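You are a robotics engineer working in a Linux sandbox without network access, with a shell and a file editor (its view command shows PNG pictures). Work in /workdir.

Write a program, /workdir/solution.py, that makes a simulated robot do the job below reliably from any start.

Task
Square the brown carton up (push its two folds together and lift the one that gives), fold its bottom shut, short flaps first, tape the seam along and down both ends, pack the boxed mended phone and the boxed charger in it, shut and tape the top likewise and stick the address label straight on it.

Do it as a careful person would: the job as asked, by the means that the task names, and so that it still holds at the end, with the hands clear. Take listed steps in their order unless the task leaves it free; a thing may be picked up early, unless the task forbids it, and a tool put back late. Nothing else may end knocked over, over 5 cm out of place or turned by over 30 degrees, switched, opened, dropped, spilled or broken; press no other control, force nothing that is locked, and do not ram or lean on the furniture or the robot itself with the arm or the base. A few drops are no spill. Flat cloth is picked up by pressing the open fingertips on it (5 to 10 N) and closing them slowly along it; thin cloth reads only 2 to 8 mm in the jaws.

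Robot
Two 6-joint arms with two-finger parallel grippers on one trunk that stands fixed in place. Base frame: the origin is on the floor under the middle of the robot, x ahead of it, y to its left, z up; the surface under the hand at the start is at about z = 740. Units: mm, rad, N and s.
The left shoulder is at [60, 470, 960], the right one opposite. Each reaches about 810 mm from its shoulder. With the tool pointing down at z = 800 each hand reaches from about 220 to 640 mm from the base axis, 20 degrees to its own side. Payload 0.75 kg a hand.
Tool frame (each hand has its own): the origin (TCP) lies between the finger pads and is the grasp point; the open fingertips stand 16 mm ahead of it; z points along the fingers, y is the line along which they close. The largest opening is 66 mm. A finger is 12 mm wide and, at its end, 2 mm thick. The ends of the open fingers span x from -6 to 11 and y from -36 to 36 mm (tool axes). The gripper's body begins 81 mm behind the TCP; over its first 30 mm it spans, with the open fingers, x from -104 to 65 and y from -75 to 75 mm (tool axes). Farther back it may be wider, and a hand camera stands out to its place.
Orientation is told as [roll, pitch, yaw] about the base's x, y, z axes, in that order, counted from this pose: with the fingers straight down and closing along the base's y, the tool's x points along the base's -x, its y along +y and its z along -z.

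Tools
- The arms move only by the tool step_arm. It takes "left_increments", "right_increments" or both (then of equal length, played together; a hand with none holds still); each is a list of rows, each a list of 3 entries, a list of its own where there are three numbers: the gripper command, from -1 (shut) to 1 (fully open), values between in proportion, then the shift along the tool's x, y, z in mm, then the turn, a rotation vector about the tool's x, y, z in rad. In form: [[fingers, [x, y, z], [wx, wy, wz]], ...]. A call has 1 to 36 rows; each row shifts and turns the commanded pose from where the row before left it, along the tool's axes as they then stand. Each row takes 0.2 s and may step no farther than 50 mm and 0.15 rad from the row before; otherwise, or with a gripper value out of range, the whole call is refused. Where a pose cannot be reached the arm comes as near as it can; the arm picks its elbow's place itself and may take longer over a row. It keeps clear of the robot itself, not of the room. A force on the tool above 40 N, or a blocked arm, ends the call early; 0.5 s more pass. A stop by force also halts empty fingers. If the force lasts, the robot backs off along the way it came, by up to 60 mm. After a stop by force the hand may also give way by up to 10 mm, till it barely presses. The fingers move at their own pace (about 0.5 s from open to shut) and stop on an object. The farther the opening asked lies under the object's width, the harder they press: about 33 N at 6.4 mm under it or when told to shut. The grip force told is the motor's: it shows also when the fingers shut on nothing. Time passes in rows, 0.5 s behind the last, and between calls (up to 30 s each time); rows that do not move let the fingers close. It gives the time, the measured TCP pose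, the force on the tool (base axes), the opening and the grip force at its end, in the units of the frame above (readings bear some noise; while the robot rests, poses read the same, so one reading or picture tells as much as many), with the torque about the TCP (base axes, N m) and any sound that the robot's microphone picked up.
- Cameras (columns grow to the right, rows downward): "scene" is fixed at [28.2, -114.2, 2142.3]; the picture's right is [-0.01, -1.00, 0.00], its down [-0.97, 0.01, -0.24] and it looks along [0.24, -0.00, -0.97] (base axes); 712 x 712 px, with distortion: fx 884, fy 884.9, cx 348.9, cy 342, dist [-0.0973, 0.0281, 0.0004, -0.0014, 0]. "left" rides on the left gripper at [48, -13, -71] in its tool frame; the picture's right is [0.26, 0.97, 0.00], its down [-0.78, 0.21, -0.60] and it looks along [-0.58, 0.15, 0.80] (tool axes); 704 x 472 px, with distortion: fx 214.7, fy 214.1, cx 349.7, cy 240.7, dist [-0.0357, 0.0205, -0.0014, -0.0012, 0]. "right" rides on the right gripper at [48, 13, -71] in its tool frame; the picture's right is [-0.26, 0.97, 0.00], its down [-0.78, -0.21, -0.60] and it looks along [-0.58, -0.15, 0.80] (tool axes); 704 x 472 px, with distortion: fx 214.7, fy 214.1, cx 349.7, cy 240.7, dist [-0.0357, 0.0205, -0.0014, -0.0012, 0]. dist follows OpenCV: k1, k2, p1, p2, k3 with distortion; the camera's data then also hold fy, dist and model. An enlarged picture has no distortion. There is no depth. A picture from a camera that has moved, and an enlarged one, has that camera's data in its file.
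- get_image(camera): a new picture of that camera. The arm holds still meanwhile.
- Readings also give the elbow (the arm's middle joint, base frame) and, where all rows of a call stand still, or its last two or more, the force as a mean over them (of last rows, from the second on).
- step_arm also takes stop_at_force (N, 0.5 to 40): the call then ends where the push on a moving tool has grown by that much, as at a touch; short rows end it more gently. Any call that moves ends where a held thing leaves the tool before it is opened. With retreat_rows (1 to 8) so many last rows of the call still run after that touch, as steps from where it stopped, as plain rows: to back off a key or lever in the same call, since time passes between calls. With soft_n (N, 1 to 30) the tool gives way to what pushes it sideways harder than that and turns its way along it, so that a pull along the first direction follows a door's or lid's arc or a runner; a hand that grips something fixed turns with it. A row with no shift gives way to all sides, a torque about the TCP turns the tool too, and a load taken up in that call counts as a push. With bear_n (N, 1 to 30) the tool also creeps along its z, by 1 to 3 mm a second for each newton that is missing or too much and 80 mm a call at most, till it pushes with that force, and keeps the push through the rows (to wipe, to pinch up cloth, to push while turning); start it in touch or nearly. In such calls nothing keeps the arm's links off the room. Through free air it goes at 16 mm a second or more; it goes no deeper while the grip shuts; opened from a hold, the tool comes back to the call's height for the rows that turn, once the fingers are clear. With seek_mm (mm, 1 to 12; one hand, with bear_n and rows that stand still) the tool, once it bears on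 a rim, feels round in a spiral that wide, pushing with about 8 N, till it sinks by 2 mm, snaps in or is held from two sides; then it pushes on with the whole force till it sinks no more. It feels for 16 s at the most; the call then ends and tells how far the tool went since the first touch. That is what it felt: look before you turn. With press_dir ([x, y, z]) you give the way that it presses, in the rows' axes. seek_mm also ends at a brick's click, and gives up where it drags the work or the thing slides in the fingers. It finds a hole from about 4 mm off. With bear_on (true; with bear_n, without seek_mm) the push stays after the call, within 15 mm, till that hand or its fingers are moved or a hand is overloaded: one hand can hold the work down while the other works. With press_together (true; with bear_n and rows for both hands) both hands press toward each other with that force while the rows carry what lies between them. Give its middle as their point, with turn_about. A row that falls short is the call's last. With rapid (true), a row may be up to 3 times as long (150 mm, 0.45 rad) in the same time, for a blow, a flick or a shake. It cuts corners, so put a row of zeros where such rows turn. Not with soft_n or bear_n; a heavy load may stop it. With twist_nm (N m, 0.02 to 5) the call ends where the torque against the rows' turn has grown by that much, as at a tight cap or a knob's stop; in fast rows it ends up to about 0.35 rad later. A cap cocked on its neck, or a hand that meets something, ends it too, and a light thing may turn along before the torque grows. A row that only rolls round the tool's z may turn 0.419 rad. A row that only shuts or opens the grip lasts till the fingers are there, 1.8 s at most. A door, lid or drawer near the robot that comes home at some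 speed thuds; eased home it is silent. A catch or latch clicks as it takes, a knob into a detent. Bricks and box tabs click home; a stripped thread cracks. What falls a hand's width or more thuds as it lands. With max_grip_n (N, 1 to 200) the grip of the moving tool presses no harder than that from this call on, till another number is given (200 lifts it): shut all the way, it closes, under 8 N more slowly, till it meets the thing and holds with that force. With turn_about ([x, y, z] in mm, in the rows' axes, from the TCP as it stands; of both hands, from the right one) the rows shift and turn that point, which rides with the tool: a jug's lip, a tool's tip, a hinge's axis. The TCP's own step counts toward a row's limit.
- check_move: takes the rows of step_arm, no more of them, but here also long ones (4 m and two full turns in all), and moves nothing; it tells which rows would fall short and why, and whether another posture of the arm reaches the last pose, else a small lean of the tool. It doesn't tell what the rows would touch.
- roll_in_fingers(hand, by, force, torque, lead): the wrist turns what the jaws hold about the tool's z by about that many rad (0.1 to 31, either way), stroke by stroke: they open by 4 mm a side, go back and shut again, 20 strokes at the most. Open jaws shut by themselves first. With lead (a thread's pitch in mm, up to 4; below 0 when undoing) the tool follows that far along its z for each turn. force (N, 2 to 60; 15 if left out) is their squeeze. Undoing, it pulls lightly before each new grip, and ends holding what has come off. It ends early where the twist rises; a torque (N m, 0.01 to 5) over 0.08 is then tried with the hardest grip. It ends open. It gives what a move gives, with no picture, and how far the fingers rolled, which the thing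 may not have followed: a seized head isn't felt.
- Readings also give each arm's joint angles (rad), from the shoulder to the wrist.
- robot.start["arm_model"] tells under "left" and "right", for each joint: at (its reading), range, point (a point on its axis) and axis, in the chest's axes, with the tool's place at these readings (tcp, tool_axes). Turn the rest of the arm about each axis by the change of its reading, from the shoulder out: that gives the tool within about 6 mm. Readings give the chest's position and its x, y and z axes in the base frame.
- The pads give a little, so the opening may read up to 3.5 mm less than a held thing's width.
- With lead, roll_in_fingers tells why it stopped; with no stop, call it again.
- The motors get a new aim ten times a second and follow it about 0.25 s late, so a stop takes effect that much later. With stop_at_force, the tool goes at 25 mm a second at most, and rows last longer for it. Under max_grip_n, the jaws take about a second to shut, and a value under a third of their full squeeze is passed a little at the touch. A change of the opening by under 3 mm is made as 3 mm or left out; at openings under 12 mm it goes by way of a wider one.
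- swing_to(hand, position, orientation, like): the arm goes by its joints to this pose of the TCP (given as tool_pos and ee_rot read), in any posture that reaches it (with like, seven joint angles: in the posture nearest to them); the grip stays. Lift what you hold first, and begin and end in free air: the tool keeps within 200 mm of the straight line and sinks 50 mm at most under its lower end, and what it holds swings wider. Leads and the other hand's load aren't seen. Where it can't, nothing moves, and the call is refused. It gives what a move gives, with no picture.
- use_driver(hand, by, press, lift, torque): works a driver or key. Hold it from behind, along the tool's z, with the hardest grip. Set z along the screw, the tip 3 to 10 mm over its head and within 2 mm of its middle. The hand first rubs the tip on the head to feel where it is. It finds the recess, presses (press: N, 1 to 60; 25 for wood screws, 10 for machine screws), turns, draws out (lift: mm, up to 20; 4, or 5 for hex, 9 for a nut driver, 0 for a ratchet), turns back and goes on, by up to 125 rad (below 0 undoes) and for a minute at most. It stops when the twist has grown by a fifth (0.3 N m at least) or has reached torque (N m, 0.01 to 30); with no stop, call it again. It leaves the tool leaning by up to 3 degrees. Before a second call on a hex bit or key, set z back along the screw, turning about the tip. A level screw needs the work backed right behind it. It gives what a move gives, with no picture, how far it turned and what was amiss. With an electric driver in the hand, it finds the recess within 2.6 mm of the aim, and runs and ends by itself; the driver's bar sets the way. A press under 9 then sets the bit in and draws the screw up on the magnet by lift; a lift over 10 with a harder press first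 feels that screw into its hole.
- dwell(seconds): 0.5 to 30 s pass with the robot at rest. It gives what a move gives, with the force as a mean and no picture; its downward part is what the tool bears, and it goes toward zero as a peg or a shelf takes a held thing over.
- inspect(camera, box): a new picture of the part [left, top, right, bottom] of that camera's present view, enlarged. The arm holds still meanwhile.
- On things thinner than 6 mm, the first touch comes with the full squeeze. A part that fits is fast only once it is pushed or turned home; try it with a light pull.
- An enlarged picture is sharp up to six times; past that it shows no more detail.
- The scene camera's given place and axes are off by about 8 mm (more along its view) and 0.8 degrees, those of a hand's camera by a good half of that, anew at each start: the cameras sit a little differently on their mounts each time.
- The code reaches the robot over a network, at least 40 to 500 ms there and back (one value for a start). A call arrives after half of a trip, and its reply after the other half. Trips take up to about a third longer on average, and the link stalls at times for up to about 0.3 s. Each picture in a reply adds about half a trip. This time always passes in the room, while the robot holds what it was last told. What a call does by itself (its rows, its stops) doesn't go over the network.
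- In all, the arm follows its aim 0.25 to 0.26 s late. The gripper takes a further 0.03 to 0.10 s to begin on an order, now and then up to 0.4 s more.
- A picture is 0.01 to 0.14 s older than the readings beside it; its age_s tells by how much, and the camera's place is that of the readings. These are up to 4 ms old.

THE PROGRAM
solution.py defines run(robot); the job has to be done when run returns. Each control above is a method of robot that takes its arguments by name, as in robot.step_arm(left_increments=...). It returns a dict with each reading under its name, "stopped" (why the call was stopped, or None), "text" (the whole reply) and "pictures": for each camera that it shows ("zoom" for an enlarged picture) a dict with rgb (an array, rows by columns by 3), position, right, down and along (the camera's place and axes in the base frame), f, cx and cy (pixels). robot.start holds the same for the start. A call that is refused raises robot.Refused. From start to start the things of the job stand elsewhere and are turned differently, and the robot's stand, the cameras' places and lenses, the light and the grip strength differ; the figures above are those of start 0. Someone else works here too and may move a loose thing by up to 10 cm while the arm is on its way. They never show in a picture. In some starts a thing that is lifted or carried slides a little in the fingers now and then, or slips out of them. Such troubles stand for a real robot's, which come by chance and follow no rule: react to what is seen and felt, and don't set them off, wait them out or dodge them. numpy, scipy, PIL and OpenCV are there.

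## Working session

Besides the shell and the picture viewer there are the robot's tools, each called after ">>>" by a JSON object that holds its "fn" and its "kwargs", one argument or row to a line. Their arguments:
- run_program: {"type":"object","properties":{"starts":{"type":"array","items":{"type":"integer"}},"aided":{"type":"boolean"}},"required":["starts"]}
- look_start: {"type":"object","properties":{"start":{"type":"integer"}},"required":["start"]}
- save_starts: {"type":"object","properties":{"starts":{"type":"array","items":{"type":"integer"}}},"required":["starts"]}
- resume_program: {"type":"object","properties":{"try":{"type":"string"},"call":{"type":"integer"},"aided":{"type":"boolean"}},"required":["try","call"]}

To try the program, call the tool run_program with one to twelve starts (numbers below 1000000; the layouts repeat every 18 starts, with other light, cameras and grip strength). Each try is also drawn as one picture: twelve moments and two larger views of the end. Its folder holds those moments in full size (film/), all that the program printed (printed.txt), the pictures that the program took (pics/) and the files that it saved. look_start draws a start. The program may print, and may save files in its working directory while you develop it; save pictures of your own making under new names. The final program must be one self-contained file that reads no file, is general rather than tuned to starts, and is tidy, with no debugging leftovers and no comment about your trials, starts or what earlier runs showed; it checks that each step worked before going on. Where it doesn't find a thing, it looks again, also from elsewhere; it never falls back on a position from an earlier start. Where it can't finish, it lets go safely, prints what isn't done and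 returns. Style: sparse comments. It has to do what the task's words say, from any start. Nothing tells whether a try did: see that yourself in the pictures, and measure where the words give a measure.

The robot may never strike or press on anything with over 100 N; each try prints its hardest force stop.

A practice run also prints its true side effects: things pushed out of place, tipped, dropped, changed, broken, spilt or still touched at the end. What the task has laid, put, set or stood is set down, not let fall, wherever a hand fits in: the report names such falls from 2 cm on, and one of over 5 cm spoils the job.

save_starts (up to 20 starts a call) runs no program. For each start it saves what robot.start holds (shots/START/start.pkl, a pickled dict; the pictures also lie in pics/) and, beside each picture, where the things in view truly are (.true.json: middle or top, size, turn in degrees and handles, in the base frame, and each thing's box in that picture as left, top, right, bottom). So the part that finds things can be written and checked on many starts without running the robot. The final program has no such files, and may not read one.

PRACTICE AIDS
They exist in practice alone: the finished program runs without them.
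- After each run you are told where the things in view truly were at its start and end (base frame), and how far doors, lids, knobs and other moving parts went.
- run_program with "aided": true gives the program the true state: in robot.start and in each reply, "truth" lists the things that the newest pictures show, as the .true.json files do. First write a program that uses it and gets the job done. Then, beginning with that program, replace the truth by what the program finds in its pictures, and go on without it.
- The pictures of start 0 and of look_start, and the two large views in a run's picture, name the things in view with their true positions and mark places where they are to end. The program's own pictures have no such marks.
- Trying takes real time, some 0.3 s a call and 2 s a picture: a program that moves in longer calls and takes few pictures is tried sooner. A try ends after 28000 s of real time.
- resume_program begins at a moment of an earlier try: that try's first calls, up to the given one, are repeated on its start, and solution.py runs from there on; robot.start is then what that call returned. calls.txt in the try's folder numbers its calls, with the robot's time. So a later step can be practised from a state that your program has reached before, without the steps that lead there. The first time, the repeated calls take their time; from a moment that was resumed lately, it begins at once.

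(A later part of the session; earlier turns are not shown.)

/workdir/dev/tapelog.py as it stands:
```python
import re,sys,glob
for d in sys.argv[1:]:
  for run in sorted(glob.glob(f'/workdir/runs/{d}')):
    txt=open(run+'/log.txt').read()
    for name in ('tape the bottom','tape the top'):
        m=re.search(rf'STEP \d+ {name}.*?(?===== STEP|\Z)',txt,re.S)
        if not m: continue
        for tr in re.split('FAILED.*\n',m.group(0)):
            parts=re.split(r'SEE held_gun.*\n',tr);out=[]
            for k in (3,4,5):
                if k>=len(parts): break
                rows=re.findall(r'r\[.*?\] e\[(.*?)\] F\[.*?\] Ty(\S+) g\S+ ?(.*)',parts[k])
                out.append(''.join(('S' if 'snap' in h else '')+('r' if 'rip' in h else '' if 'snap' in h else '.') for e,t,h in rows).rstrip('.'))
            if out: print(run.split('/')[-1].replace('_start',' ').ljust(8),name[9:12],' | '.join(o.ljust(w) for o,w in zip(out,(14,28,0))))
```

>>> {"fn": "run_program", "kwargs": {
  "starts": [42,47,48,49,50,51,52,53],
  "aided": true
}}

```text
start 42: the program ran to its end; ended at 1403 s after 663 calls; force stops 0; side effects: none; picture: runs/104_start42/film.png
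truly, at the start (base frame, mm): brown carton middle [404.0, -190.0, 742.0], turned -90.0 degrees; boxed mended phone middle [298.0, 17.0, 765.0], turned 150.0 degrees; brown carton inside top [359.0, -190.0, 818.0], turned -90.0 degrees; boxed charger middle [384.0, 160.0, 755.0], turned 1.0 degrees; address label middle [515.0, 55.0, 815.0], turned -90.0 degrees; brown carton back wall middle [405.0, -340.0, 751.0], turned to 178.0 degrees (shut 90.0, open 0.0); brown carton back bottom flap middle [316.0, -340.0, 751.0], turned to 0.0 degrees (shut 90.0, open 0.0); brown carton back top flap middle [494.0, -339.0, 751.0], turned to 0.0 degrees (shut 90.0, open 0.0); brown carton front bottom flap middle [315.0, -190.0, 742.0], turned to 0.0 degrees (shut 90.0, open 0.0); brown carton left wall middle [404.0, -155.0, 748.0], turned to 2.0 degrees (shut 90.0, open 0.0); brown carton front top flap middle [493.0, -189.0, 742.0], turned to 0.0 degrees (shut 90.0, open 0.0); brown carton left bottom flap middle [319.0, -155.0, 748.0], turned to 0.0 degrees (shut 90.0, open 0.0); label feeder middle [541.0, 55.0, 777.0], turned -90.0 degrees; brown carton left top flap middle [489.0, -154.0, 748.0], turned to 0.0 degrees (shut 90.0, open 0.0); red tape gun middle [394.0, -571.0, 769.0], turned 10.0 degrees; grey caddy middle [391.0, 340.0, 764.0], turned -90.0 degrees
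truly, at the end (base frame, mm): brown carton middle [403.0, -236.0, 792.0], turned -180.0 degrees; boxed mended phone middle [415.0, -159.0, 770.0], turned 90.0 degrees; brown carton inside top [403.0, -159.0, 748.0], turned -180.0 degrees; boxed charger middle [366.0, -159.0, 762.0], turned -90.0 degrees; address label middle [395.0, -133.0, 845.0], turned -90.0 degrees; red tape gun middle [385.0, -568.0, 769.0], turned 11.0 degrees; orange press pad middle [315.0, -754.0, 767.0], turned -90.0 degrees; press pad rest middle [315.0, -754.0, 752.0], turned -90.0 degrees
truly, parts that move: brown carton back wall turns from 90 (shut) to 0 (open) degrees: 178 at the start, 45 to 178 on the way, 92.5 at the end; brown carton back bottom flap turns from 90 (shut) to 0 (open) degrees: 0 at the start, 0 to 90.4 on the way, 90 at the end; brown carton back top flap turns from 90 (shut) to 0 (open) degrees: 0 at the start, -37.9 to 90.4 on the way, 90.4 at the end; brown carton front bottom flap turns from 90 (shut) to 0 (open) degrees: 0 at the start, -0.5 to 90.4 on the way, 90 at the end; brown carton left wall turns from 90 (shut) to 0 (open) degrees: 2 at the start, 2 to 135 on the way, 87.5 at the end; brown carton front top flap turns from 90 (shut) to 0 (open) degrees: 0 at the start, -48.1 to 90.4 on the way, 90.2 at the end; brown carton left bottom flap turns from 90 (shut) to 0 (open) degrees: 0 at the start, 0 to 154.7 on the way, 89.7 at the end; brown carton left top flap turns from 90 (shut) to 0 (open) degrees: 0 at the start, 0 to 153.5 on the way, 92.9 at the end
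label [-5 26 2] skew -0.0 0
calls 663 cpu 91

start 47: the program ran to its end; ended at 1301 s after 636 calls; force stops 0; side effects: none; picture: runs/104_start47/film.png
truly, at the start (base frame, mm): boxed mended phone middle [310.0, 161.0, 765.0], turned -51.0 degrees; brown carton inside top [419.0, -124.0, 818.0], turned -113.0 degrees; boxed charger middle [431.0, 193.0, 755.0], turned 106.0 degrees; address label middle [515.0, 105.0, 815.0], turned -90.0 degrees; brown carton back bottom flap middle [320.0, -245.0, 751.0], turned to 0.0 degrees (shut 90.0, open 0.0); brown carton back wall middle [402.0, -279.0, 751.0], turned to 178.0 degrees (shut 90.0, open 0.0); brown carton front bottom flap middle [378.0, -107.0, 742.0], turned to 0.0 degrees (shut 90.0, open 0.0); brown carton left bottom flap middle [395.0, -76.0, 748.0], turned to 0.0 degrees (shut 90.0, open 0.0); brown carton left wall middle [474.0, -109.0, 748.0], turned to 2.0 degrees (shut 90.0, open 0.0); brown carton back top flap middle [484.0, -314.0, 751.0], turned to 0.0 degrees (shut 90.0, open 0.0); label feeder middle [541.0, 105.0, 777.0], turned -90.0 degrees; brown carton front top flap middle [542.0, -175.0, 742.0], turned to 0.0 degrees (shut 90.0, open 0.0); brown carton left top flap middle [552.0, -141.0, 748.0], turned to 0.0 degrees (shut 90.0, open 0.0); grey caddy middle [391.0, 390.0, 764.0], turned -90.0 degrees; red tape gun middle [394.0, -521.0, 769.0], turned 10.0 degrees
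truly, at the end (base frame, mm): brown carton middle [388.0, -242.0, 792.0], turned 176.0 degrees; boxed mended phone middle [408.0, -168.0, 770.0], turned -94.0 degrees; brown carton inside top [394.0, -166.0, 748.0], turned 176.0 degrees; boxed charger middle [351.0, -163.0, 762.0], turned 86.0 degrees; address label middle [392.0, -135.0, 845.0], turned -94.0 degrees; orange press pad middle [315.0, -704.0, 767.0], turned -90.0 degrees; red dust blower middle [450.0, 555.0, 800.0], turned -90.0 degrees; red tape gun middle [391.0, -517.0, 769.0], turned 11.0 degrees; press pad rest middle [315.0, -704.0, 752.0], turned -90.0 degrees
truly, parts that move: brown carton back bottom flap turns from 90 (shut) to 0 (open) degrees: 0 at the start, 0 to 90.4 on the way, 90 at the end; brown carton back wall turns from 90 (shut) to 0 (open) degrees: 178 at the start, 45.1 to 178 on the way, 91.8 at the end; brown carton front bottom flap turns from 90 (shut) to 0 (open) degrees: 0 at the start, -0.6 to 90.5 on the way, 90 at the end; brown carton left bottom flap turns from 90 (shut) to 0 (open) degrees: 0 at the start, 0 to 154.5 on the way, 89.7 at the end; brown carton left wall turns from 90 (shut) to 0 (open) degrees: 2 at the start, 2 to 134.9 on the way, 88.2 at the end; brown carton back top flap turns from 90 (shut) to 0 (open) degrees: 0 at the start, -41.8 to 90.5 on the way, 90.4 at the end; brown carton front top flap turns from 90 (shut) to 0 (open) degrees: 0 at the start, -44.7 to 90.4 on the way, 90.3 at the end; brown carton left top flap turns from 90 (shut) to 0 (open) degrees: 0 at the start, 0 to 153.5 on the way, 93 at the end
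  @56 step 1 Trying again: the phone was not gripped
label [-1 30 2] skew -0.0 0
calls 636 cpu 105

start 48: the program ran to its end; ended at 1413 s after 698 calls; force stops 0; side effects: none; picture: runs/104_start48/film.png
truly, at the start (base frame, mm): boxed mended phone middle [349.0, 75.0, 765.0], turned -94.0 degrees; brown carton inside top [387.0, -220.0, 818.0], turned -98.0 degrees; boxed charger middle [478.0, -39.0, 755.0], turned 4.0 degrees; address label middle [605.0, 39.0, 815.0], turned -121.0 degrees; brown carton back wall middle [411.0, -374.0, 751.0], turned to 178.0 degrees (shut 90.0, open 0.0); brown carton back bottom flap middle [323.0, -363.0, 751.0], turned to 0.0 degrees (shut 90.0, open 0.0); brown carton back top flap middle [499.0, -386.0, 751.0], turned to 0.0 degrees (shut 90.0, open 0.0); brown carton front bottom flap middle [343.0, -214.0, 742.0], turned to 0.0 degrees (shut 90.0, open 0.0); brown carton left wall middle [435.0, -191.0, 748.0], turned to 2.0 degrees (shut 90.0, open 0.0); brown carton left bottom flap middle [351.0, -180.0, 748.0], turned to 0.0 degrees (shut 90.0, open 0.0); brown carton front top flap middle [519.0, -238.0, 742.0], turned to 0.0 degrees (shut 90.0, open 0.0); brown carton left top flap middle [520.0, -202.0, 748.0], turned to 0.0 degrees (shut 90.0, open 0.0); red tape gun middle [444.0, -571.0, 769.0], turned 10.0 degrees; leaflet middle [761.0, -286.0, 873.0], turned -89.0 degrees
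truly, at the end (base frame, mm): brown carton middle [406.0, -233.0, 792.0], turned -180.0 degrees; boxed mended phone middle [419.0, -159.0, 770.0], turned 90.0 degrees; brown carton inside top [406.0, -156.0, 748.0], turned -180.0 degrees; boxed charger middle [360.0, -157.0, 762.0], turned -89.0 degrees; address label middle [398.0, -125.0, 846.0], turned -89.0 degrees; orange press pad middle [365.0, -754.0, 767.0], turned -90.0 degrees; red tape gun middle [442.0, -568.0, 769.0], turned 11.0 degrees; red dust blower middle [500.0, 505.0, 800.0], turned -90.0 degrees; press pad rest middle [365.0, -754.0, 752.0], turned -90.0 degrees
truly, parts that move: brown carton back wall turns from 90 (shut) to 0 (open) degrees: 178 at the start, 45 to 178 on the way, 92.3 at the end; brown carton back bottom flap turns from 90 (shut) to 0 (open) degrees: 0 at the start, 0 to 90.4 on the way, 90 at the end; brown carton back top flap turns from 90 (shut) to 0 (open) degrees: 0 at the start, -38.4 to 90.3 on the way, 90.3 at the end; brown carton front bottom flap turns from 90 (shut) to 0 (open) degrees: 0 at the start, -1.2 to 90.4 on the way, 90 at the end; brown carton left wall turns from 90 (shut) to 0 (open) degrees: 2 at the start, 2 to 135 on the way, 87.7 at the end; brown carton left bottom flap turns from 90 (shut) to 0 (open) degrees: 0 at the start, 0 to 154.4 on the way, 89.7 at the end; brown carton front top flap turns from 90 (shut) to 0 (open) degrees: 0 at the start, -46.3 to 90.4 on the way, 90.2 at the end; brown carton left top flap turns from 90 (shut) to 0 (open) degrees: 0 at the start, 0 to 153 on the way, 92.7 at the end
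  @394 step 12 Trying again: no free way for the left arm
  @412 step 12 Trying again: no free way for the left arm
  @428 step 12 Trying again: no free way for the left arm
label [-5 31 4] skew 1.0 0
calls 698 cpu 128

start 49: the program ran to its end; ended at 1417 s after 670 calls; force stops 0; side effects: none; picture: runs/104_start49/film.png
truly, at the start (base frame, mm): brown carton middle [360.0, -23.0, 742.0], turned -78.0 degrees; boxed mended phone middle [230.0, 230.0, 765.0], turned -100.0 degrees; brown carton inside top [317.0, -32.0, 818.0], turned -78.0 degrees; boxed charger middle [354.0, 252.0, 755.0], turned 47.0 degrees; address label middle [486.0, 274.0, 815.0], turned -112.0 degrees; label feeder middle [511.0, 264.0, 777.0], turned -112.0 degrees; brown carton left wall middle [353.0, 11.0, 748.0], turned to 2.0 degrees (shut 90.0, open 0.0); brown carton left bottom flap middle [270.0, -6.0, 748.0], turned to 0.0 degrees (shut 90.0, open 0.0); brown carton front bottom flap middle [273.0, -41.0, 742.0], turned to 0.0 degrees (shut 90.0, open 0.0); brown carton left top flap middle [436.0, 29.0, 748.0], turned to 0.0 degrees (shut 90.0, open 0.0); brown carton front top flap middle [447.0, -5.0, 742.0], turned to 0.0 degrees (shut 90.0, open 0.0); brown carton back wall middle [391.0, -170.0, 751.0], turned to 178.0 degrees (shut 90.0, open 0.0); brown carton back bottom flap middle [304.0, -188.0, 751.0], turned to 0.0 degrees (shut 90.0, open 0.0); brown carton back top flap middle [478.0, -151.0, 751.0], turned to 0.0 degrees (shut 90.0, open 0.0); grey caddy middle [341.0, 540.0, 764.0], turned -90.0 degrees; leaflet middle [691.0, -111.0, 873.0], turned -86.0 degrees
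truly, at the end (base frame, mm): brown carton middle [390.0, -223.0, 792.0], turned -179.0 degrees; boxed mended phone middle [401.0, -145.0, 770.0], turned -88.0 degrees; brown carton inside top [388.0, -146.0, 748.0], turned -179.0 degrees; boxed charger middle [345.0, -148.0, 762.0], turned -87.0 degrees; address label middle [383.0, -119.0, 845.0], turned -89.0 degrees; orange press pad middle [265.0, -554.0, 767.0], turned -90.0 degrees; cracked black glass middle [274.0, -658.0, 768.0], turned -90.0 degrees; bare display middle [258.0, -658.0, 766.0], turned -90.0 degrees; press pad rest middle [265.0, -554.0, 752.0], turned -90.0 degrees; display rest middle [258.0, -704.0, 752.0], turned -90.0 degrees; cracked gold glass middle [274.0, -750.0, 768.0], turned -90.0 degrees; grey caddy middle [341.0, 540.0, 764.0], turned -90.0 degrees; bare display middle [258.0, -750.0, 766.0], turned -90.0 degrees; orange press pad middle [440.0, -554.0, 767.0], turned -90.0 degrees; press pad rest middle [440.0, -554.0, 752.0], turned -90.0 degrees; red tape gun middle [342.0, -371.0, 769.0], turned 11.0 degrees
truly, parts that move: brown carton left wall turns from 90 (shut) to 0 (open) degrees: 2 at the start, 2 to 133.8 on the way, 87.5 at the end; brown carton left bottom flap turns from 90 (shut) to 0 (open) degrees: 0 at the start, 0 to 155.2 on the way, 89.7 at the end; brown carton front bottom flap turns from 90 (shut) to 0 (open) degrees: 0 at the start, -0.1 to 90.4 on the way, 90 at the end; brown carton left top flap turns from 90 (shut) to 0 (open) degrees: 0 at the start, 0 to 153.7 on the way, 93.2 at the end; brown carton front top flap turns from 90 (shut) to 0 (open) degrees: 0 at the start, -39.9 to 90.4 on the way, 90.2 at the end; brown carton back wall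 turns from 90 (shut) to 0 (open) degrees: 178 at the start, 46.2 to 178 on the way, 92.5 at the end; brown carton back bottom flap turns from 90 (shut) to 0 (open) degrees: 0 at the start, 0 to 90.4 on the way, 90 at the end; brown carton back top flap turns from 90 (shut) to 0 (open) degrees: 0 at the start, -41.6 to 90.4 on the way, 90.4 at the end
label [-2 27 2] skew 0.0 0
calls 670 cpu 95

start 50: the program ran to its end; ended at 1338 s after 652 calls; force stops 0; side effects: none; picture: runs/104_start50/film.png
truly, at the start (base frame, mm): brown carton middle [313.0, -58.0, 742.0], turned -101.0 degrees; boxed mended phone middle [271.0, 124.0, 765.0], turned 18.0 degrees; brown carton inside top [269.0, -50.0, 818.0], turned -101.0 degrees; boxed charger middle [282.0, 233.0, 755.0], turned -43.0 degrees; address label middle [486.0, 166.0, 815.0], turned -122.0 degrees; brown carton left wall middle [320.0, -24.0, 748.0], turned to 2.0 degrees (shut 90.0, open 0.0); brown carton left top flap middle [403.0, -40.0, 748.0], turned to 0.0 degrees (shut 90.0, open 0.0); brown carton front top flap middle [400.0, -76.0, 742.0], turned to 0.0 degrees (shut 90.0, open 0.0); brown carton back wall middle [284.0, -205.0, 751.0], turned to 178.0 degrees (shut 90.0, open 0.0); brown carton back top flap middle [371.0, -223.0, 751.0], turned to 0.0 degrees (shut 90.0, open 0.0); brown carton left bottom flap middle [236.0, -7.0, 748.0], turned to 0.0 degrees (shut 90.0, open 0.0); brown carton front bottom flap middle [226.0, -41.0, 742.0], turned to 0.0 degrees (shut 90.0, open 0.0); label feeder middle [508.0, 153.0, 777.0], turned -122.0 degrees; brown carton back bottom flap middle [197.0, -188.0, 751.0], turned to 0.0 degrees (shut 90.0, open 0.0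); leaflet middle [662.0, -229.0, 873.0], turned -94.0 degrees; red tape gun middle [344.0, -421.0, 769.0], turned 10.0 degrees
truly, at the end (base frame, mm): brown carton middle [391.0, -225.0, 792.0], turned -178.0 degrees; boxed mended phone middle [403.0, -148.0, 771.0], turned -88.0 degrees; brown carton inside top [389.0, -148.0, 748.0], turned -178.0 degrees; boxed charger middle [346.0, -150.0, 762.0], turned -88.0 degrees; address label middle [384.0, -121.0, 845.0], turned -87.0 degrees; orange press pad middle [265.0, -604.0, 767.0], turned -90.0 degrees; press pad rest middle [265.0, -604.0, 752.0], turned -90.0 degrees; cracked black glass middle [274.0, -708.0, 768.0], turned -90.0 degrees; bare display middle [258.0, -708.0, 766.0], turned -90.0 degrees; grey caddy middle [341.0, 490.0, 764.0], turned -90.0 degrees; red tape gun middle [339.0, -423.0, 769.0], turned 11.0 degrees; display rest middle [258.0, -754.0, 752.0], turned -90.0 degrees; orange press pad middle [440.0, -604.0, 767.0], turned -90.0 degrees; cracked gold glass middle [274.0, -800.0, 768.0], turned -90.0 degrees; bare display middle [258.0, -800.0, 766.0], turned -90.0 degrees; blue spray bottle middle [480.0, 650.0, 799.0], turned -90.0 degrees
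truly, parts that move: brown carton left wall turns from 90 (shut) to 0 (open) degrees: 2 at the start, 2 to 135 on the way, 87.4 at the end; brown carton left top flap turns from 90 (shut) to 0 (open) degrees: 0 at the start, 0 to 153.5 on the way, 92.9 at the end; brown carton front top flap turns from 90 (shut) to 0 (open) degrees: 0 at the start, -46.4 to 90.4 on the way, 90.2 at the end; brown carton back wall turns from 90 (shut) to 0 (open) degrees: 178 at the start, 45 to 178 on the way, 92.6 at the end; brown carton back top flap turns from 90 (shut) to 0 (open) degrees: 0 at the start, -40.2 to 90.4 on the way, 90.4 at the end; brown carton left bottom flap turns from 90 (shut) to 0 (open) degrees: 0 at the start, 0 to 155.5 on the way, 89.7 at the end; brown carton front bottom flap turns from 90 (shut) to 0 (open) degrees: 0 at the start, -0.2 to 90.4 on the way, 90 at the end; brown carton back bottom flap turns from 90 (shut) to 0 (open) degrees: 0 at the start, 0 to 90.4 on the way, 90 at the end
label [0 27 2] skew 1.0 0
calls 652 cpu 92

start 51: the program ran to its end; ended at 1443 s after 684 calls; force stops 0; side effects: none; picture: runs/104_start51/film.png
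truly, at the start (base frame, mm): boxed mended phone middle [450.0, 66.0, 765.0], turned 14.0 degrees; brown carton inside top [468.0, -138.0, 818.0], turned -91.0 degrees; boxed charger middle [419.0, 203.0, 755.0], turned 89.0 degrees; address label middle [587.0, 74.0, 815.0], turned -85.0 degrees; brown carton left bottom flap middle [428.0, -103.0, 748.0], turned to 0.0 degrees (shut 90.0, open 0.0); brown carton front bottom flap middle [424.0, -138.0, 742.0], turned to 0.0 degrees (shut 90.0, open 0.0); brown carton back bottom flap middle [421.0, -288.0, 751.0], turned to 0.0 degrees (shut 90.0, open 0.0); brown carton left wall middle [513.0, -104.0, 748.0], turned to 2.0 degrees (shut 90.0, open 0.0); brown carton back wall middle [510.0, -289.0, 751.0], turned to 178.0 degrees (shut 90.0, open 0.0); brown carton left top flap middle [598.0, -105.0, 748.0], turned to 0.0 degrees (shut 90.0, open 0.0); brown carton front top flap middle [601.0, -140.0, 742.0], turned to 0.0 degrees (shut 90.0, open 0.0); brown carton back top flap middle [599.0, -290.0, 751.0], turned to 0.0 degrees (shut 90.0, open 0.0)
truly, at the end (base frame, mm): brown carton middle [413.0, -224.0, 792.0], turned 179.0 degrees; boxed mended phone middle [430.0, -148.0, 770.0], turned -89.0 degrees; brown carton inside top [415.0, -147.0, 748.0], turned 179.0 degrees; boxed charger middle [372.0, -144.0, 762.0], turned 90.0 degrees; address label middle [412.0, -116.0, 845.0], turned -89.0 degrees; orange press pad middle [415.0, -704.0, 767.0], turned -90.0 degrees; press pad rest middle [415.0, -704.0, 752.0], turned -90.0 degrees
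truly, parts that move: brown carton left bottom flap turns from 90 (shut) to 0 (open) degrees: 0 at the start, 0 to 154.6 on the way, 89.7 at the end; brown carton front bottom flap turns from 90 (shut) to 0 (open) degrees: 0 at the start, -1.6 to 90.5 on the way, 90 at the end; brown carton back bottom flap turns from 90 (shut) to 0 (open) degrees: 0 at the start, 0 to 90.4 on the way, 90 at the end; brown carton left wall turns from 90 (shut) to 0 (open) degrees: 2 at the start, 2 to 134.6 on the way, 87.9 at the end; brown carton back wall turns from 90 (shut) to 0 (open) degrees: 178 at the start, 45.4 to 178 on the way, 92.1 at the end; brown carton left top flap turns from 90 (shut) to 0 (open) degrees: 0 at the start, 0 to 153.4 on the way, 92.9 at the end; brown carton front top flap turns from 90 (shut) to 0 (open) degrees: 0 at the start, -45.1 to 90.4 on the way, 90.2 at the end; brown carton back top flap turns from 90 (shut) to 0 (open) degrees: 0 at the start, -37.7 to 90.4 on the way, 90.4 at the end
label [-0 31 2] skew 2.0 0
calls 684 cpu 113

start 52: the program ran to its end; ended at 1477 s after 679 calls; force stops 0; side effects: none; picture: runs/104_start52/film.png
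truly, at the start (base frame, mm): brown carton middle [434.0, -3.0, 742.0], turned -96.0 degrees; boxed mended phone middle [260.0, 162.0, 765.0], turned -105.0 degrees; brown carton inside top [390.0, 2.0, 818.0], turned -96.0 degrees; boxed charger middle [272.0, 303.0, 755.0], turned -68.0 degrees; address label middle [426.0, 205.0, 815.0], turned -78.0 degrees; label feeder middle [451.0, 211.0, 777.0], turned -78.0 degrees; brown carton back bottom flap middle [330.0, -142.0, 751.0], turned to 0.0 degrees (shut 90.0, open 0.0); brown carton back wall middle [418.0, -152.0, 751.0], turned to 178.0 degrees (shut 90.0, open 0.0); brown carton front bottom flap middle [346.0, 7.0, 742.0], turned to 0.0 degrees (shut 90.0, open 0.0); brown carton left bottom flap middle [354.0, 41.0, 748.0], turned to 0.0 degrees (shut 90.0, open 0.0); brown carton left wall middle [438.0, 32.0, 748.0], turned to 2.0 degrees (shut 90.0, open 0.0); grey caddy middle [341.0, 490.0, 764.0], turned -90.0 degrees; brown carton back top flap middle [507.0, -161.0, 751.0], turned to 0.0 degrees (shut 90.0, open 0.0); brown carton front top flap middle [523.0, -12.0, 742.0], turned to 0.0 degrees (shut 90.0, open 0.0); brown carton left top flap middle [523.0, 23.0, 748.0], turned to 0.0 degrees (shut 90.0, open 0.0); leaflet middle [699.0, -163.0, 873.0], turned -92.0 degrees
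truly, at the end (base frame, mm): brown carton middle [398.0, -236.0, 792.0], turned 179.0 degrees; boxed mended phone middle [413.0, -162.0, 770.0], turned 89.0 degrees; boxed charger middle [356.0, -158.0, 762.0], turned -91.0 degrees; address label middle [400.0, -132.0, 845.0], turned -92.0 degrees; orange press pad middle [265.0, -604.0, 767.0], turned -90.0 degrees; press pad rest middle [265.0, -604.0, 752.0], turned -90.0 degrees; cracked black glass middle [274.0, -708.0, 768.0], turned -90.0 degrees; bare display middle [258.0, -708.0, 766.0], turned -90.0 degrees; red dust blower middle [400.0, 655.0, 800.0], turned -90.0 degrees; grey caddy middle [341.0, 490.0, 764.0], turned -90.0 degrees; red tape gun middle [340.0, -420.0, 769.0], turned 10.0 degrees; display rest middle [258.0, -754.0, 752.0], turned -90.0 degrees; orange press pad middle [440.0, -604.0, 767.0], turned -90.0 degrees; cracked gold glass middle [274.0, -800.0, 768.0], turned -90.0 degrees; bare display middle [258.0, -800.0, 766.0], turned -90.0 degrees; blue spray bottle middle [480.0, 650.0, 799.0], turned -90.0 degrees
truly, parts that move: brown carton back bottom flap turns from 90 (shut) to 0 (open) degrees: 0 at the start, 0 to 90.4 on the way, 90 at the end; brown carton back wall turns from 90 (shut) to 0 (open) degrees: 178 at the start, 45 to 178 on the way, 92.6 at the end; brown carton front bottom flap turns from 90 (shut) to 0 (open) degrees: 0 at the start, 0 to 90.4 on the way, 90 at the end; brown carton left bottom flap turns from 90 (shut) to 0 (open) degrees: 0 at the start, 0 to 155.7 on the way, 89.7 at the end; brown carton left wall turns from 90 (shut) to 0 (open) degrees: 2 at the start, 2 to 135 on the way, 87.4 at the end; brown carton back top flap turns from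 90 (shut) to 0 (open) degrees: 0 at the start, -41.1 to 90.4 on the way, 90.4 at the end; brown carton front top flap turns from 90 (shut) to 0 (open) degrees: 0 at the start, -43.6 to 90.4 on the way, 90.2 at the end; brown carton left top flap turns from 90 (shut) to 0 (open) degrees: 0 at the start, 0 to 153.9 on the way, 93.2 at the end
label [4 27 2] skew -1.0 0
calls 679 cpu 117

start 53: the program ran to its end; ended at 1687 s after 786 calls; force stops 0; side effects: none; picture: runs/104_start53/film.png
truly, at the start (base frame, mm): brown carton middle [435.0, -138.0, 742.0], turned -92.0 degrees; boxed mended phone middle [252.0, 91.0, 765.0], turned -98.0 degrees; brown carton inside top [390.0, -136.0, 818.0], turned -92.0 degrees; boxed charger middle [347.0, 77.0, 755.0], turned 167.0 degrees; address label middle [523.0, 110.0, 815.0], turned -62.0 degrees; brown carton front bottom flap middle [346.0, -135.0, 742.0], turned to 0.0 degrees (shut 90.0, open 0.0); brown carton left bottom flap middle [351.0, -100.0, 748.0], turned to 0.0 degrees (shut 90.0, open 0.0); brown carton left wall middle [436.0, -103.0, 748.0], turned to 2.0 degrees (shut 90.0, open 0.0); brown carton back bottom flap middle [341.0, -285.0, 751.0], turned to 0.0 degrees (shut 90.0, open 0.0); brown carton back wall middle [430.0, -288.0, 751.0], turned to 178.0 degrees (shut 90.0, open 0.0); brown carton front top flap middle [523.0, -141.0, 742.0], turned to 0.0 degrees (shut 90.0, open 0.0); brown carton left top flap middle [521.0, -105.0, 748.0], turned to 0.0 degrees (shut 90.0, open 0.0); brown carton back top flap middle [518.0, -290.0, 751.0], turned to 0.0 degrees (shut 90.0, open 0.0); label feeder middle [546.0, 122.0, 777.0], turned -62.0 degrees; leaflet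 middle [716.0, -282.0, 873.0], turned -97.0 degrees; red tape gun middle [394.0, -521.0, 769.0], turned 10.0 degrees
truly, at the end (base frame, mm): brown carton middle [418.0, -219.0, 792.0], turned -174.0 degrees; boxed mended phone middle [423.0, -140.0, 770.0], turned -83.0 degrees; brown carton inside top [411.0, -142.0, 748.0], turned -174.0 degrees; boxed charger middle [367.0, -145.0, 762.0], turned 98.0 degrees; address label middle [402.0, -114.0, 845.0], turned -84.0 degrees; orange press pad middle [315.0, -704.0, 767.0], turned -90.0 degrees; red dust blower middle [450.0, 555.0, 800.0], turned -90.0 degrees; press pad rest middle [315.0, -704.0, 752.0], turned -90.0 degrees; red tape gun middle [392.0, -518.0, 769.0], turned 9.0 degrees; bare display middle [308.0, -808.0, 766.0], turned -90.0 degrees
truly, parts that move: brown carton front bottom flap turns from 90 (shut) to 0 (open) degrees: 0 at the start, -0.6 to 90.4 on the way, 90 at the end; brown carton left bottom flap turns from 90 (shut) to 0 (open) degrees: 0 at the start, 0 to 154.5 on the way, 89.7 at the end; brown carton left wall turns from 90 (shut) to 0 (open) degrees: 2 at the start, 2 to 134.5 on the way, 87.5 at the end; brown carton back bottom flap turns from 90 (shut) to 0 (open) degrees: 0 at the start, 0 to 90.4 on the way, 90 at the end; brown carton back wall turns from 90 (shut) to 0 (open) degrees: 178 at the start, 45.5 to 178 on the way, 92.5 at the end; brown carton front top flap turns from 90 (shut) to 0 (open) degrees: 0 at the start, -44.2 to 90.4 on the way, 90.2 at the end; brown carton left top flap turns from 90 (shut) to 0 (open) degrees: 0 at the start, 0 to 153.6 on the way, 93 at the end; brown carton back top flap turns from 90 (shut) to 0 (open) degrees: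 0 at the start, -37.3 to 90.4 on the way, 90.4 at the end
  @59 step 1 Trying again: stopped in row 5 (left hand): the held thing left the tool; the commanded pose is now the measured one
  @598 step 17 Trying again: no tape was laid on the end wall
label [-2 29 2] skew 0.0 0
calls 786 cpu 114
```

```bash
cd /workdir; f=$(find runs/104_start48 -name log.txt); awk '$1>=376 && $1<=460' $f | cut -c1-210 | grep -v "confirm"; 
```

```text
378 step 3 t790 l[385 -36 904] e[-1 -2 -2] F[2 -4 1] Ty0.00 g33.0  
379 step 1 t792 l[384 -36 901] e[-2 -1 -5] F[0 1 3] Ty0.11 g2.7  
380 step 22 t797 l[235 -20 906] e[-0 -0 -1] F[-1 8 -1] Ty0.07 g2.7  
381 step 1 t798 l[235 -21 907] e[-0 -1 -0] F[-1 8 -0] Ty-0.02 g32.6  
382 step 2 t799 l[217 -19 965] e[-1 1 -0] F[-0 2 -3] Ty-0.04 g32.6  
383 step 28 t806 l[226 563 1142] e[0 -0 1] F[3 1 4] Ty-0.10 g32.6  
385 SEE carton S(327,-17,91) z842 s[1 1] l[-19 -17] k-2.7 sc0.71 err[-2 -2 -0] true k-2.5 1.0s
385 DONE S(327,-17,91) z842 s[1 1] l[-19 -17] k-2.7
385 ==== STEP 12 pack the charger
386 SEE carton S(327,-17,91) z842 s[1 1] l[-19 -17] k-2.5 sc0.71 err[-2 -2 -0] true k-2.5 1.0s
386 SEE inside None 0.0s
387 SEE item charger [510 73 755] sc0.67 err[-2 -4 0 -0] 0.0s
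388 step 1 t810 l[225 562 1140] e[-1 -1 -1] F[1 0 0] Ty-0.11 g65.7  
389 step 27 t816 l[519 68 841] e[3 -2 1] F[-8 7 0] Ty0.02 g65.7  
392 step 6 t819 l[516 70 769] e[1 0 -1] F[2 -0 2] Ty0.08 g65.7  
393 step 1 t821 l[517 70 768] e[1 0 -2] F[-2 1 8] Ty-0.23 g48.4  
394 step 3 t822 l[514 69 796] e[-1 -1 -3] F[1 -1 -4] Ty-0.09 g48.4  
394 FAILED no free way for the left arm travel:469<enter:486<lower_in:1970<pack:2009<<lambda>:1818<step:2574
395 step 7 t828 l[514 68 877] e[-2 -2 -3] F[-1 0 -4] Ty-0.08 g48.4  
396 step 3 t830 l[514 147 898] e[0 -0 -2] F[9 -6 -1] Ty0.07 g48.4  
397 step 4 t832 l[517 73 813] e[1 1 -1] F[-7 7 1] Ty0.11 g48.4  
399 SEE held_item [1 -0 -1] [1 -1 -0] sc0.72 0.3s
400 step 6 t835 l[517 71 769] e[0 0 -0] F[1 -2 5] Ty-0.06 g48.4  
401 step 1 t836 l[516 72 767] e[-1 1 -2] F[1 -2 2] Ty0.11 g65.9  
402 step 3 t837 l[517 71 839] e[0 -1 -0] F[0 -0 -3] Ty-0.13 g65.9  
403 step 27 t843 l[226 561 1142] e[1 -2 1] F[1 3 3] Ty-0.16 g65.9  
405 SEE carton S(327,-17,-89) z842 s[0 1] l[-17 -19] k-2.6 sc0.71 err[-2 -2 -0] true k-2.5 1.1s
405 SEE inside None 0.0s
406 SEE item charger [510 73 755] sc0.66 err[-2 -4 0 -1] 0.0s
407 step 27 t852 l[516 68 842] e[-0 -1 2] F[-8 7 1] Ty0.08 g65.9  
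410 step 6 t855 l[516 71 768] e[-0 1 -1] F[1 0 2] Ty0.12 g65.9  
411 step 1 t856 l[516 70 768] e[0 1 -2] F[-7 6 2] Ty-0.20 g48.4  
412 step 3 t857 l[514 69 797] e[-1 -1 -3] F[-1 1 -4] Ty-0.13 g48.4  
412 FAILED no free way for the left arm travel:469<enter:486<lower_in:1970<pack:2009<<lambda>:1818<step:2574
413 step 7 t864 l[515 68 876] e[-1 -2 76] F[-7 6 -2] Ty-0.18 g0.8  stopped in row 7 (left hand): the held thing left the tool; the commanded pose is now the measured one
415 step 3 t867 l[515 148 900] e[1 1 -0] F[5 -5 -1] Ty-0.13 g0.8  
416 step 4 t869 l[516 72 814] e[1 -0 -0] F[-7 7 1] Ty0.12 g0.8  
418 step 28 t876 l[227 561 1142] e[1 -2 1] F[3 1 4] Ty-0.13 g0.8  
420 SEE carton S(327,-17,-89) z842 s[0 1] l[-17 -19] k-2.6 sc0.71 err[-2 -2 -0] true k-2.5 1.0s
420 SEE inside None 0.0s
421 SEE item charger [515 70 755] sc0.63 err[-2 -4 0 -1] 0.0s
422 step 1 t880 l[225 563 1141] e[-1 -0 -0] F[-0 -0 0] Ty0.00 g65.9  
423 step 28 t886 l[521 65 839] e[1 -2 -1] F[-8 7 -0] Ty0.13 g65.9  
426 step 6 t889 l[520 67 769] e[-1 0 -1] F[1 -0 2] Ty0.11 g65.9  
427 step 1 t890 l[519 68 765] e[-1 2 -5] F[-1 1 4] Ty0.28 g48.4  
428 step 3 t892 l[521 66 796] e[0 -0 -4] F[-0 -0 -3] Ty-0.12 g48.4  
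428 FAILED no free way for the left arm travel:469<enter:486<lower_in:1970<pack:2009<<lambda>:1818<step:2574
429 step 7 t897 l[519 65 876] e[-2 -1 -4] F[-1 -1 -4] Ty-0.11 g48.4  
430 step 4 t900 l[515 148 897] e[2 0 -3] F[8 -6 -1] Ty0.07 g48.4  
431 step 4 t901 l[515 73 814] e[-1 1 -1] F[-15 14 2] Ty-0.15 g48.4  
433 SEE held_item [-2 -1 -4] [2 -3 0] sc0.70 0.3s
434 step 7 t905 l[514 74 765] e[-1 1 -0] F[1 -1 2] Ty0.05 g48.4  
435 step 1 t906 l[513 75 762] e[-2 3 -4] F[-7 7 2] Ty-0.12 g65.9  
436 step 3 t907 l[515 72 835] e[-1 -1 0] F[-0 1 -2] Ty-0.13 g65.9  
437 step 27 t913 l[225 563 1141] e[-0 -0 1] F[4 1 2] Ty-0.09 g65.9  
439 SEE carton S(327,-17,-89) z842 s[0 1] l[-17 -19] k-2.7 sc0.71 err[-2 -2 -0] true k-2.5 1.0s
439 SEE inside None 0.0s
440 SEE item charger [509 75 755] sc0.67 err[-1 -4 0 -1] 0.1s
441 step 27 t922 l[514 72 840] e[-0 1 0] F[-6 7 1] Ty0.12 g65.9  
444 step 6 t924 l[514 72 769] e[-0 1 -1] F[0 1 2] Ty0.11 g65.9  
445 step 1 t926 l[514 72 768] e[-0 1 -1] F[-2 2 4] Ty-0.05 g48.4  
446 step 3 t927 l[514 71 796] e[-0 -0 -3] F[2 -1 -3] Ty-0.18 g48.4  
447 step 6 t932 l[497 120 851] e[1 -0 -1] F[-11 7 -0] Ty-0.13 g48.4  
448 step 24 t937 l[620 215 978] e[-0 -1 -3] F[10 -6 -0] Ty0.11 g48.4  
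449 step 20 t942 l[263 77 1111] e[-1 0 -3] F[3 -5 1] Ty-0.08 g48.4  
450 step 5 t944 l[334 1 967] e[-0 0 -1] F[-4 8 -3] Ty0.04 g48.4  
452 SEE held_item [0 -0 -0] [1 -0 0] sc0.76 0.3s
453 step 1 t946 l[335 1 959] e[1 -0 -3] F[1 -2 1] Ty0.02 g48.4  
454 step 6 t948 l[336 3 897] e[2 1 -0] F[1 -2 1] Ty0.09 g48.4  
455 SEE held_item [0 -0 -0] [0 -0 -0] sc0.78 0.3s
456 step 5 t950 l[336 3 852] e[2 1 -2] F[2 -1 1] Ty0.06 g48.4  
457 SEE held_item [-0 0 0] [-0 -1 0] sc0.83 0.3s
458 step 12 t954 l[333 -53 788] e[-2 -0 -1] F[-4 9 1] Ty-0.03 g48.4  
459 step 1 t955 l[334 -55 788] e[-1 -2 -1] F[-1 2 1] Ty0.06 g61.5  
460 step 17 t959 l[336 2 961] e[2 1 -1] F[-0 0 -4] Ty-0.11 g61.5  
```

```bash
cd /workdir && f=$(find runs/104_start53 -name log.txt); awk '$1>=535 && $1<=625' $f | cut -c1-170; python3 dev/tapelog.py '10[34]*' | cut -c1-220
```

```text
535 step 3 t1261 r[558 -162 978] e[-0 -1 -2] F[10 2 -7] Ty0.05 g21.7  
536 step 2 t1263 r[554 -161 976] e[1 1 -4] F[10 1 -6] Ty-0.31 g21.7  
537 step 1 t1264 r[554 -161 976] e[3 1 -4] F[4 1 -6] Ty-0.63 g22.0  
538 step 1 t1265 r[554 -161 978] e[5 2 -3] F[-0 -0 -6] Ty-0.62 g22.8  
539 step 1 t1266 r[553 -161 979] e[5 2 -2] F[1 0 -3] Ty-0.68 g23.4 rip 
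540 step 1 t1267 r[553 -161 979] e[5 1 -3] F[-2 -1 -3] Ty-0.73 g24.1  
541 step 1 t1268 r[553 -161 979] e[6 1 -4] F[-1 -1 -2] Ty-0.87 g24.8  
542 step 1 t1269 r[553 -161 979] e[8 1 -5] F[-2 -2 -1] Ty-0.93 g25.9  
543 step 4 t1271 r[553 -161 993] e[6 0 -6] F[5 0 -9] Ty-0.93 g25.9 snap, rip 
544 step 4 t1272 r[554 -161 1009] e[6 0 -6] F[6 0 -9] Ty-0.84 g25.9 rip 
545 step 3 t1274 r[554 -162 1021] e[6 0 -6] F[5 0 -8] Ty-0.91 g25.9 rip 
546 step 4 t1276 r[559 -162 1020] e[0 -0 -3] F[-5 0 -3] Ty0.06 g22.4  
547 step 4 t1277 r[561 -163 1040] e[1 -0 -0] F[1 0 -9] Ty0.08 g21.7  
548 step 4 t1279 r[553 -161 1056] e[-2 1 -0] F[9 2 -5] Ty0.06 g21.7  
549 step 3 t1281 r[537 -162 1056] e[-1 1 -0] F[10 0 -6] Ty0.10 g21.7  
550 SEE held_gun [-11 0 4 0 3 -1] sc0.56 true[-11 -3 5 -0 3 -1] roller err[1 -4 -0] 0.5s
551 step 2 t1283 r[536 -162 1050] e[-2 -1 -2] F[-2 -0 -2] Ty0.11 g21.7 rip 
552 step 1 t1284 r[537 -162 1050] e[-2 -1 -0] F[3 -0 6] Ty0.18 g21.7  
553 step 4 t1286 r[517 -163 1050] e[-1 -0 -1] F[8 1 2] Ty0.15 g21.7 rip 
554 step 1 t1287 r[513 -163 1050] e[-0 -1 -1] F[8 1 2] Ty0.23 g21.7  
555 step 4 t1289 r[490 -163 1050] e[1 -1 -0] F[8 1 3] Ty0.16 g21.7 rip 
556 step 1 t1290 r[485 -163 1051] e[0 -1 0] F[6 1 3] Ty0.16 g21.7 rip 
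557 step 4 t1291 r[464 -163 1051] e[1 -1 0] F[6 0 3] Ty0.14 g21.7 rip 
558 step 1 t1292 r[458 -163 1051] e[0 -1 0] F[7 1 3] Ty0.13 g21.7  
559 step 25 t1298 l[374 -89 862] e[-3 4 1] F[-1 7 20] Ty-0.47 g65.5  
560 step 1 t1300 r[456 -163 1051] e[-2 -1 -0] F[4 0 0] Ty0.12 g21.7  
561 step 4 t1301 r[435 -162 1052] e[1 1 0] F[7 1 2] Ty0.10 g21.7 rip 
562 step 3 t1303 r[418 -162 1053] e[1 -1 0] F[6 2 3] Ty0.05 g21.7  
563 step 4 t1304 r[394 -162 1053] e[2 -1 1] F[7 0 1] Ty-0.05 g21.7 rip 
564 step 3 t1306 r[376 -162 1053] e[3 -1 0] F[6 1 1] Ty-0.12 g21.7  
565 step 4 t1308 r[356 -162 1053] e[3 -1 0] F[7 1 2] Ty-0.15 g21.7 rip 
566 step 2 t1309 r[344 -161 1052] e[3 0 0] F[6 -0 2] Ty-0.18 g21.7 rip 
567 step 4 t1310 r[323 -162 1052] e[4 -1 0] F[6 2 2] Ty-0.23 g21.7  
568 step 2 t1312 r[312 -162 1052] e[4 -2 0] F[5 2 2] Ty-0.22 g21.7 rip 
569 step 4 t1314 r[291 -161 1051] e[5 -2 0] F[6 2 3] Ty-0.25 g21.7 rip 
570 step 2 t1315 r[280 -161 1050] e[5 -1 0] F[6 2 2] Ty-0.26 g21.7  
571 step 4 t1316 r[258 -161 1049] e[4 -1 0] F[5 1 2] Ty-0.32 g21.7 rip 
572 step 1 t1318 r[252 -161 1049] e[4 -2 0] F[5 2 1] Ty-0.33 g21.7  
573 step 4 t1319 r[238 -160 1050] e[-4 -0 -0] F[6 1 -7] Ty0.19 g21.7  
574 step 4 t1321 r[221 -160 1043] e[-3 -0 -1] F[6 3 -6] Ty0.19 g21.7  
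575 step 4 t1322 r[203 -160 1036] e[-2 0 -1] F[6 2 -7] Ty0.23 g21.7  
576 step 4 t1324 r[185 -160 1031] e[-3 -0 0] F[5 3 -7] Ty0.23 g21.7  
577 step 4 t1326 r[166 -160 1024] e[-3 -1 -1] F[4 4 -7] Ty0.24 g21.7  
578 step 4 t1328 r[151 -161 1011] e[-4 -2 -2] F[0 -0 0] Ty0.28 g21.7  
579 step 4 t1329 r[138 -161 997] e[-5 -1 -3] F[1 -1 -0] Ty0.32 g21.7  
580 step 4 t1331 r[124 -160 983] e[-4 -1 -4] F[1 -0 2] Ty0.31 g21.7  
581 step 4 t1333 r[112 -161 969] e[-3 -2 -4] F[2 1 2] Ty0.38 g21.7  
582 step 1 t1334 r[109 -161 965] e[-3 -2 -5] F[2 1 1] Ty0.38 g21.7  
583 step 3 t1335 r[104 -162 942] e[-4 -3 -6] F[1 -1 1] Ty0.34 g21.7  
584 SEE held_gun [-20 0 9 0 -1 -2] sc0.58 true[-9 -2 2 -0 2 -0] roller err[14 -6 1] 0.4s
585 step 4 t1338 r[101 -166 947] e[-4 -1 -6] F[-1 -3 -3] Ty0.30 g21.7  
586 step 1 t1339 r[105 -166 947] e[-4 -1 -6] F[-2 -2 -4] Ty0.30 g21.7  
587 step 2 t1340 r[111 -165 948] e[1 -2 -4] F[-2 -3 -0] Ty0.34 g21.7  
588 step 1 t1342 r[112 -165 952] e[3 -1 2] F[-1 -1 -11] Ty0.36 g21.7  
589 step 1 t1343 r[110 -165 953] e[-0 1 0] F[-2 -1 -9] Ty0.60 g21.7  
590 step 1 t1344 r[112 -165 954] e[3 0 5] F[1 0 -10] Ty0.33 g21.7  
591 step 1 t1345 r[112 -165 953] e[3 -1 2] F[0 -3 -10] Ty0.32 g21.7  
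592 step 1 t1346 r[112 -165 953] e[3 -1 1] F[-2 -0 -13] Ty0.34 g21.7  
593 step 1 t1347 r[113 -164 954] e[5 -1 3] F[-0 -0 -7] Ty0.34 g21.7  
594 step 1 t1348 r[112 -164 955] e[4 -0 4] F[-1 -0 -7] Ty0.36 g21.7  
595 step 1 t1349 r[113 -164 953] e[5 -1 2] F[1 -1 -11] Ty0.31 g21.7  
596 step 1 t1350 r[112 -164 953] e[4 -0 2] F[-0 1 -11] Ty0.34 g21.7  
597 step 4 t1352 r[118 -166 940] e[3 -2 -2] F[-2 -2 2] Ty0.31 g21.7  
598 step 3 t1353 r[127 -165 937] e[2 -1 -2] F[-2 -2 1] Ty0.34 g21.7 snap 
598 FAILED no tape was laid on the end wall tape_wall:2302<lay_tape:2346<tape:2327<<lambda>:1823<step:2574
599 step 11 t1356 l[376 -92 940] e[-1 0 -1] F[-6 8 -0] Ty-0.08 g66.1  
600 step 4 t1358 r[123 -168 970] e[-3 -2 -4] F[1 2 -11] Ty0.31 g21.7  
601 step 4 t1360 r[126 -166 1018] e[2 -1 -1] F[1 1 -10] Ty0.30 g21.7  
602 step 29 t1366 l[227 570 1143] e[1 1 2] F[2 0 4] Ty-0.15 g66.1  
604 step 4 t1369 r[214 -172 1029] e[-2 1 -1] F[-5 -3 -3] Ty0.30 g21.7  
605 step 4 t1371 r[300 -231 1020] e[-3 1 -2] F[-4 0 -2] Ty0.35 g21.7  
606 step 4 t1372 r[356 -339 995] e[-2 3 -4] F[-4 2 -2] Ty0.35 g21.7  
607 step 4 t1374 r[351 -476 963] e[-1 3 -3] F[-3 3 -3] Ty0.30 g21.7  
609 SEE held_gun [-12 -0 4 0 2 0] sc0.55 true[-10 -0 3 0 2 1] roller err[2 -3 -1] 0.4s
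610 step 4 t1378 r[369 -494 931] e[-3 -1 -3] F[-4 3 -2] Ty0.28 g21.7  
611 step 4 t1380 r[382 -513 891] e[-3 -1 -4] F[-4 2 -2] Ty0.37 g21.7  
612 step 1 t1381 r[386 -517 881] e[-3 -1 -4] F[-5 4 -2] Ty0.36 g21.7  
613 step 16 t1385 r[343 -547 772] e[0 0 -0] F[0 0 2] Ty-0.19 g21.7  
614 SEE held_gun [-13 -0 3 0 2 -0] sc0.59 true[-11 2 1 -0 3 -0] roller err[3 -2 0] 0.4s
615 step 1 t1387 r[342 -547 771] e[0 2 -1] F[7 -1 -8] Ty0.22 g21.7  
616 step 1 t1388 r[343 -549 774] e[1 -3 4] F[4 -2 -3] Ty0.14 g65.8  
617 step 3 t1390 r[343 -550 862] e[1 -2 0] F[0 1 -4] Ty-0.08 g65.8  
618 step 9 t1392 r[222 -574 1141] e[1 1 -0] F[1 0 -2] Ty-0.16 g65.8  
620 SEE gun [390 -521 769] 9 n1 t0 sc0.66 true[390 -520 769] 10 tilt0 0.1s
621 SEE carton S(400,-146,3) z842 s[90 90] l[90 90] k-2.6 sc0.58 err[1 -1 0] true k-2.5 0.2s
622 step 36 t1403 l[370 -121 934] e[-2 -2 1] F[-3 9 -0] Ty0.05 g66.1  
623 step 1 t1404 l[345 -143 920] e[-1 -1 1] F[-3 10 1] Ty0.04 g66.1  
625 SEE confirm carton[60] 0.1s
103 35   bot ...........rrr | r.r.r.rr..rr.r.rr.rr         | ....r....r..S
103 35   top .......r..Srrr | r.r.rrr..r.r.rr.rr.r         | ....r...rSr..S
103 36   bot .........rrr   | r.r.r.r...r.rr.rr.rr         | ..r....rr..S
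103 36   top ....r...Srrr   | r.r.rrr..r.r.rrr.r.r         | ...r....rSr....S
103 37   bot ..........rrr  | r.r.r.rr..r.rr.rr.rr         | ...r.....r..S
103 37   top ......r...Srrr | r.r.rrr..r.r.rrr.r.r         | ......r.rSr..S
103 38   bot ........rrr    | r.r.r.r...r.rr.rr.rr         | .r.....r...S
103 38   top ....r...Srrr   | r.r.rrr..r.r.rrr.r.r         | ..r....rSr..S
103 39   bot ......rrr      | r.r.r.rr..rr.r.rrr.r         | .r..rr..S
103 39   top ..r...Sr.r     | r.r.rrr..r.r.rrr.r.r         | ..r...r...S
103 40   bot ..........rrr  | r.r.r.rr..rr.rr.rr.r         | ..r.....r....S
103 40   top .....r..Srrr   | r.r.rrr..r.r.rr.rr.r         | .r......rSr..S
103 41   bot ......rrr      | r.r.r.r.r.r.rr.rr.rr         | .r..r...S
103 41   top ..r..Srrr      | r.r.r.r...rr.rr.rr.r         | .r...rSr..S
103 43   bot .......rrr     | r.r.r.r...rr.r.rrr.r         | ..r...rr..S
103 43   top ..r....Srrr    | r.r.r.rr..rr.rr.rr.r         | .r.....r..S
103 44   bot ......rrr      | r.r.r.rr..rr.r.rrr.r         | ..r...r...S
103 44   top ..r...Srrr     | r.r.rrr..r.r.rrr.r.r         | .r.rSr..S
103 45   bot ......r.r      | r.r.r.rr..rr.r.rrr.r         | .r.r....S
103 45   top ..r..SrSr.r    | r.r.rrr..r.r.rrr.r.r         | ...r..rSr...S
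103 46   bot ........rrr    | r.r.r.r...r.rr.rr.rr         | ..r...rr..S
103 46   top ...r....Srrr   | r.r.rr.r..rr.rr.rr.r         | ..r...rSr..S
104 42   bot .........rrr   | r.r.r.r...rr.r.rr.rr         | .r.r.....r...S
104 42   top ....r...Srrr   | r.r.rrr..r.r.rrr.r.r         | .r.....rSr...S
104 47   bot .....rrr       | r.r.r.rr..rr.r.rr.rr         | .r..r...S
104 47   top ..r...Srrr     | r.r.rrr..r.r.rrr.r.r         | .r...rSr...S
104 48   bot ......rrr      | r.r.r.rr..rr.r.rrr.r         | .r..r...S
104 48   top ..r.Srrr       | r.r.rrr..r.r.rrr.r.r         | .r...rSr...S
104 49   bot .......rrr     | r.r.r.r...r.rr.rr.rr         | .r....r..S
104 49   top ..r...Srrr     | r.r.r.rr..rr.rr.rr.r         | .r..rSr..S
104 50   bot ......rrr      | r.r.r.r...r.rr.rr.rr         | .r..r...S
104 50   top ..r..Srrr      | r.r.rrr..r.r.rrr.r.r         | ..r...rSr...S
104 51   bot .........rrr   | r.r.r.rr..rr.r.rrr.r         | ..rr....r...S
104 51   top ....r...Srrr   | .rr.rrr..r.r.rrr.r.r         | ..r.....rSr....S
104 52   bot ......rrr      | r.r.r.r...r.rr.rr.rr         | .r..r...S
104 52   top ..r..Sr.r      | r.r.rrr..r.r.rrr.r.r         | .r..rSr..S
104 53   bot ........rrr    | r.r.r.r...r.rr.rrr.r         | ......rr...S
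104 53   top ....r...Srrr   | r.r.rrr..r.r.rr.rr.r         | .............S
104 53   top                |                              | ....r...Srrr
```

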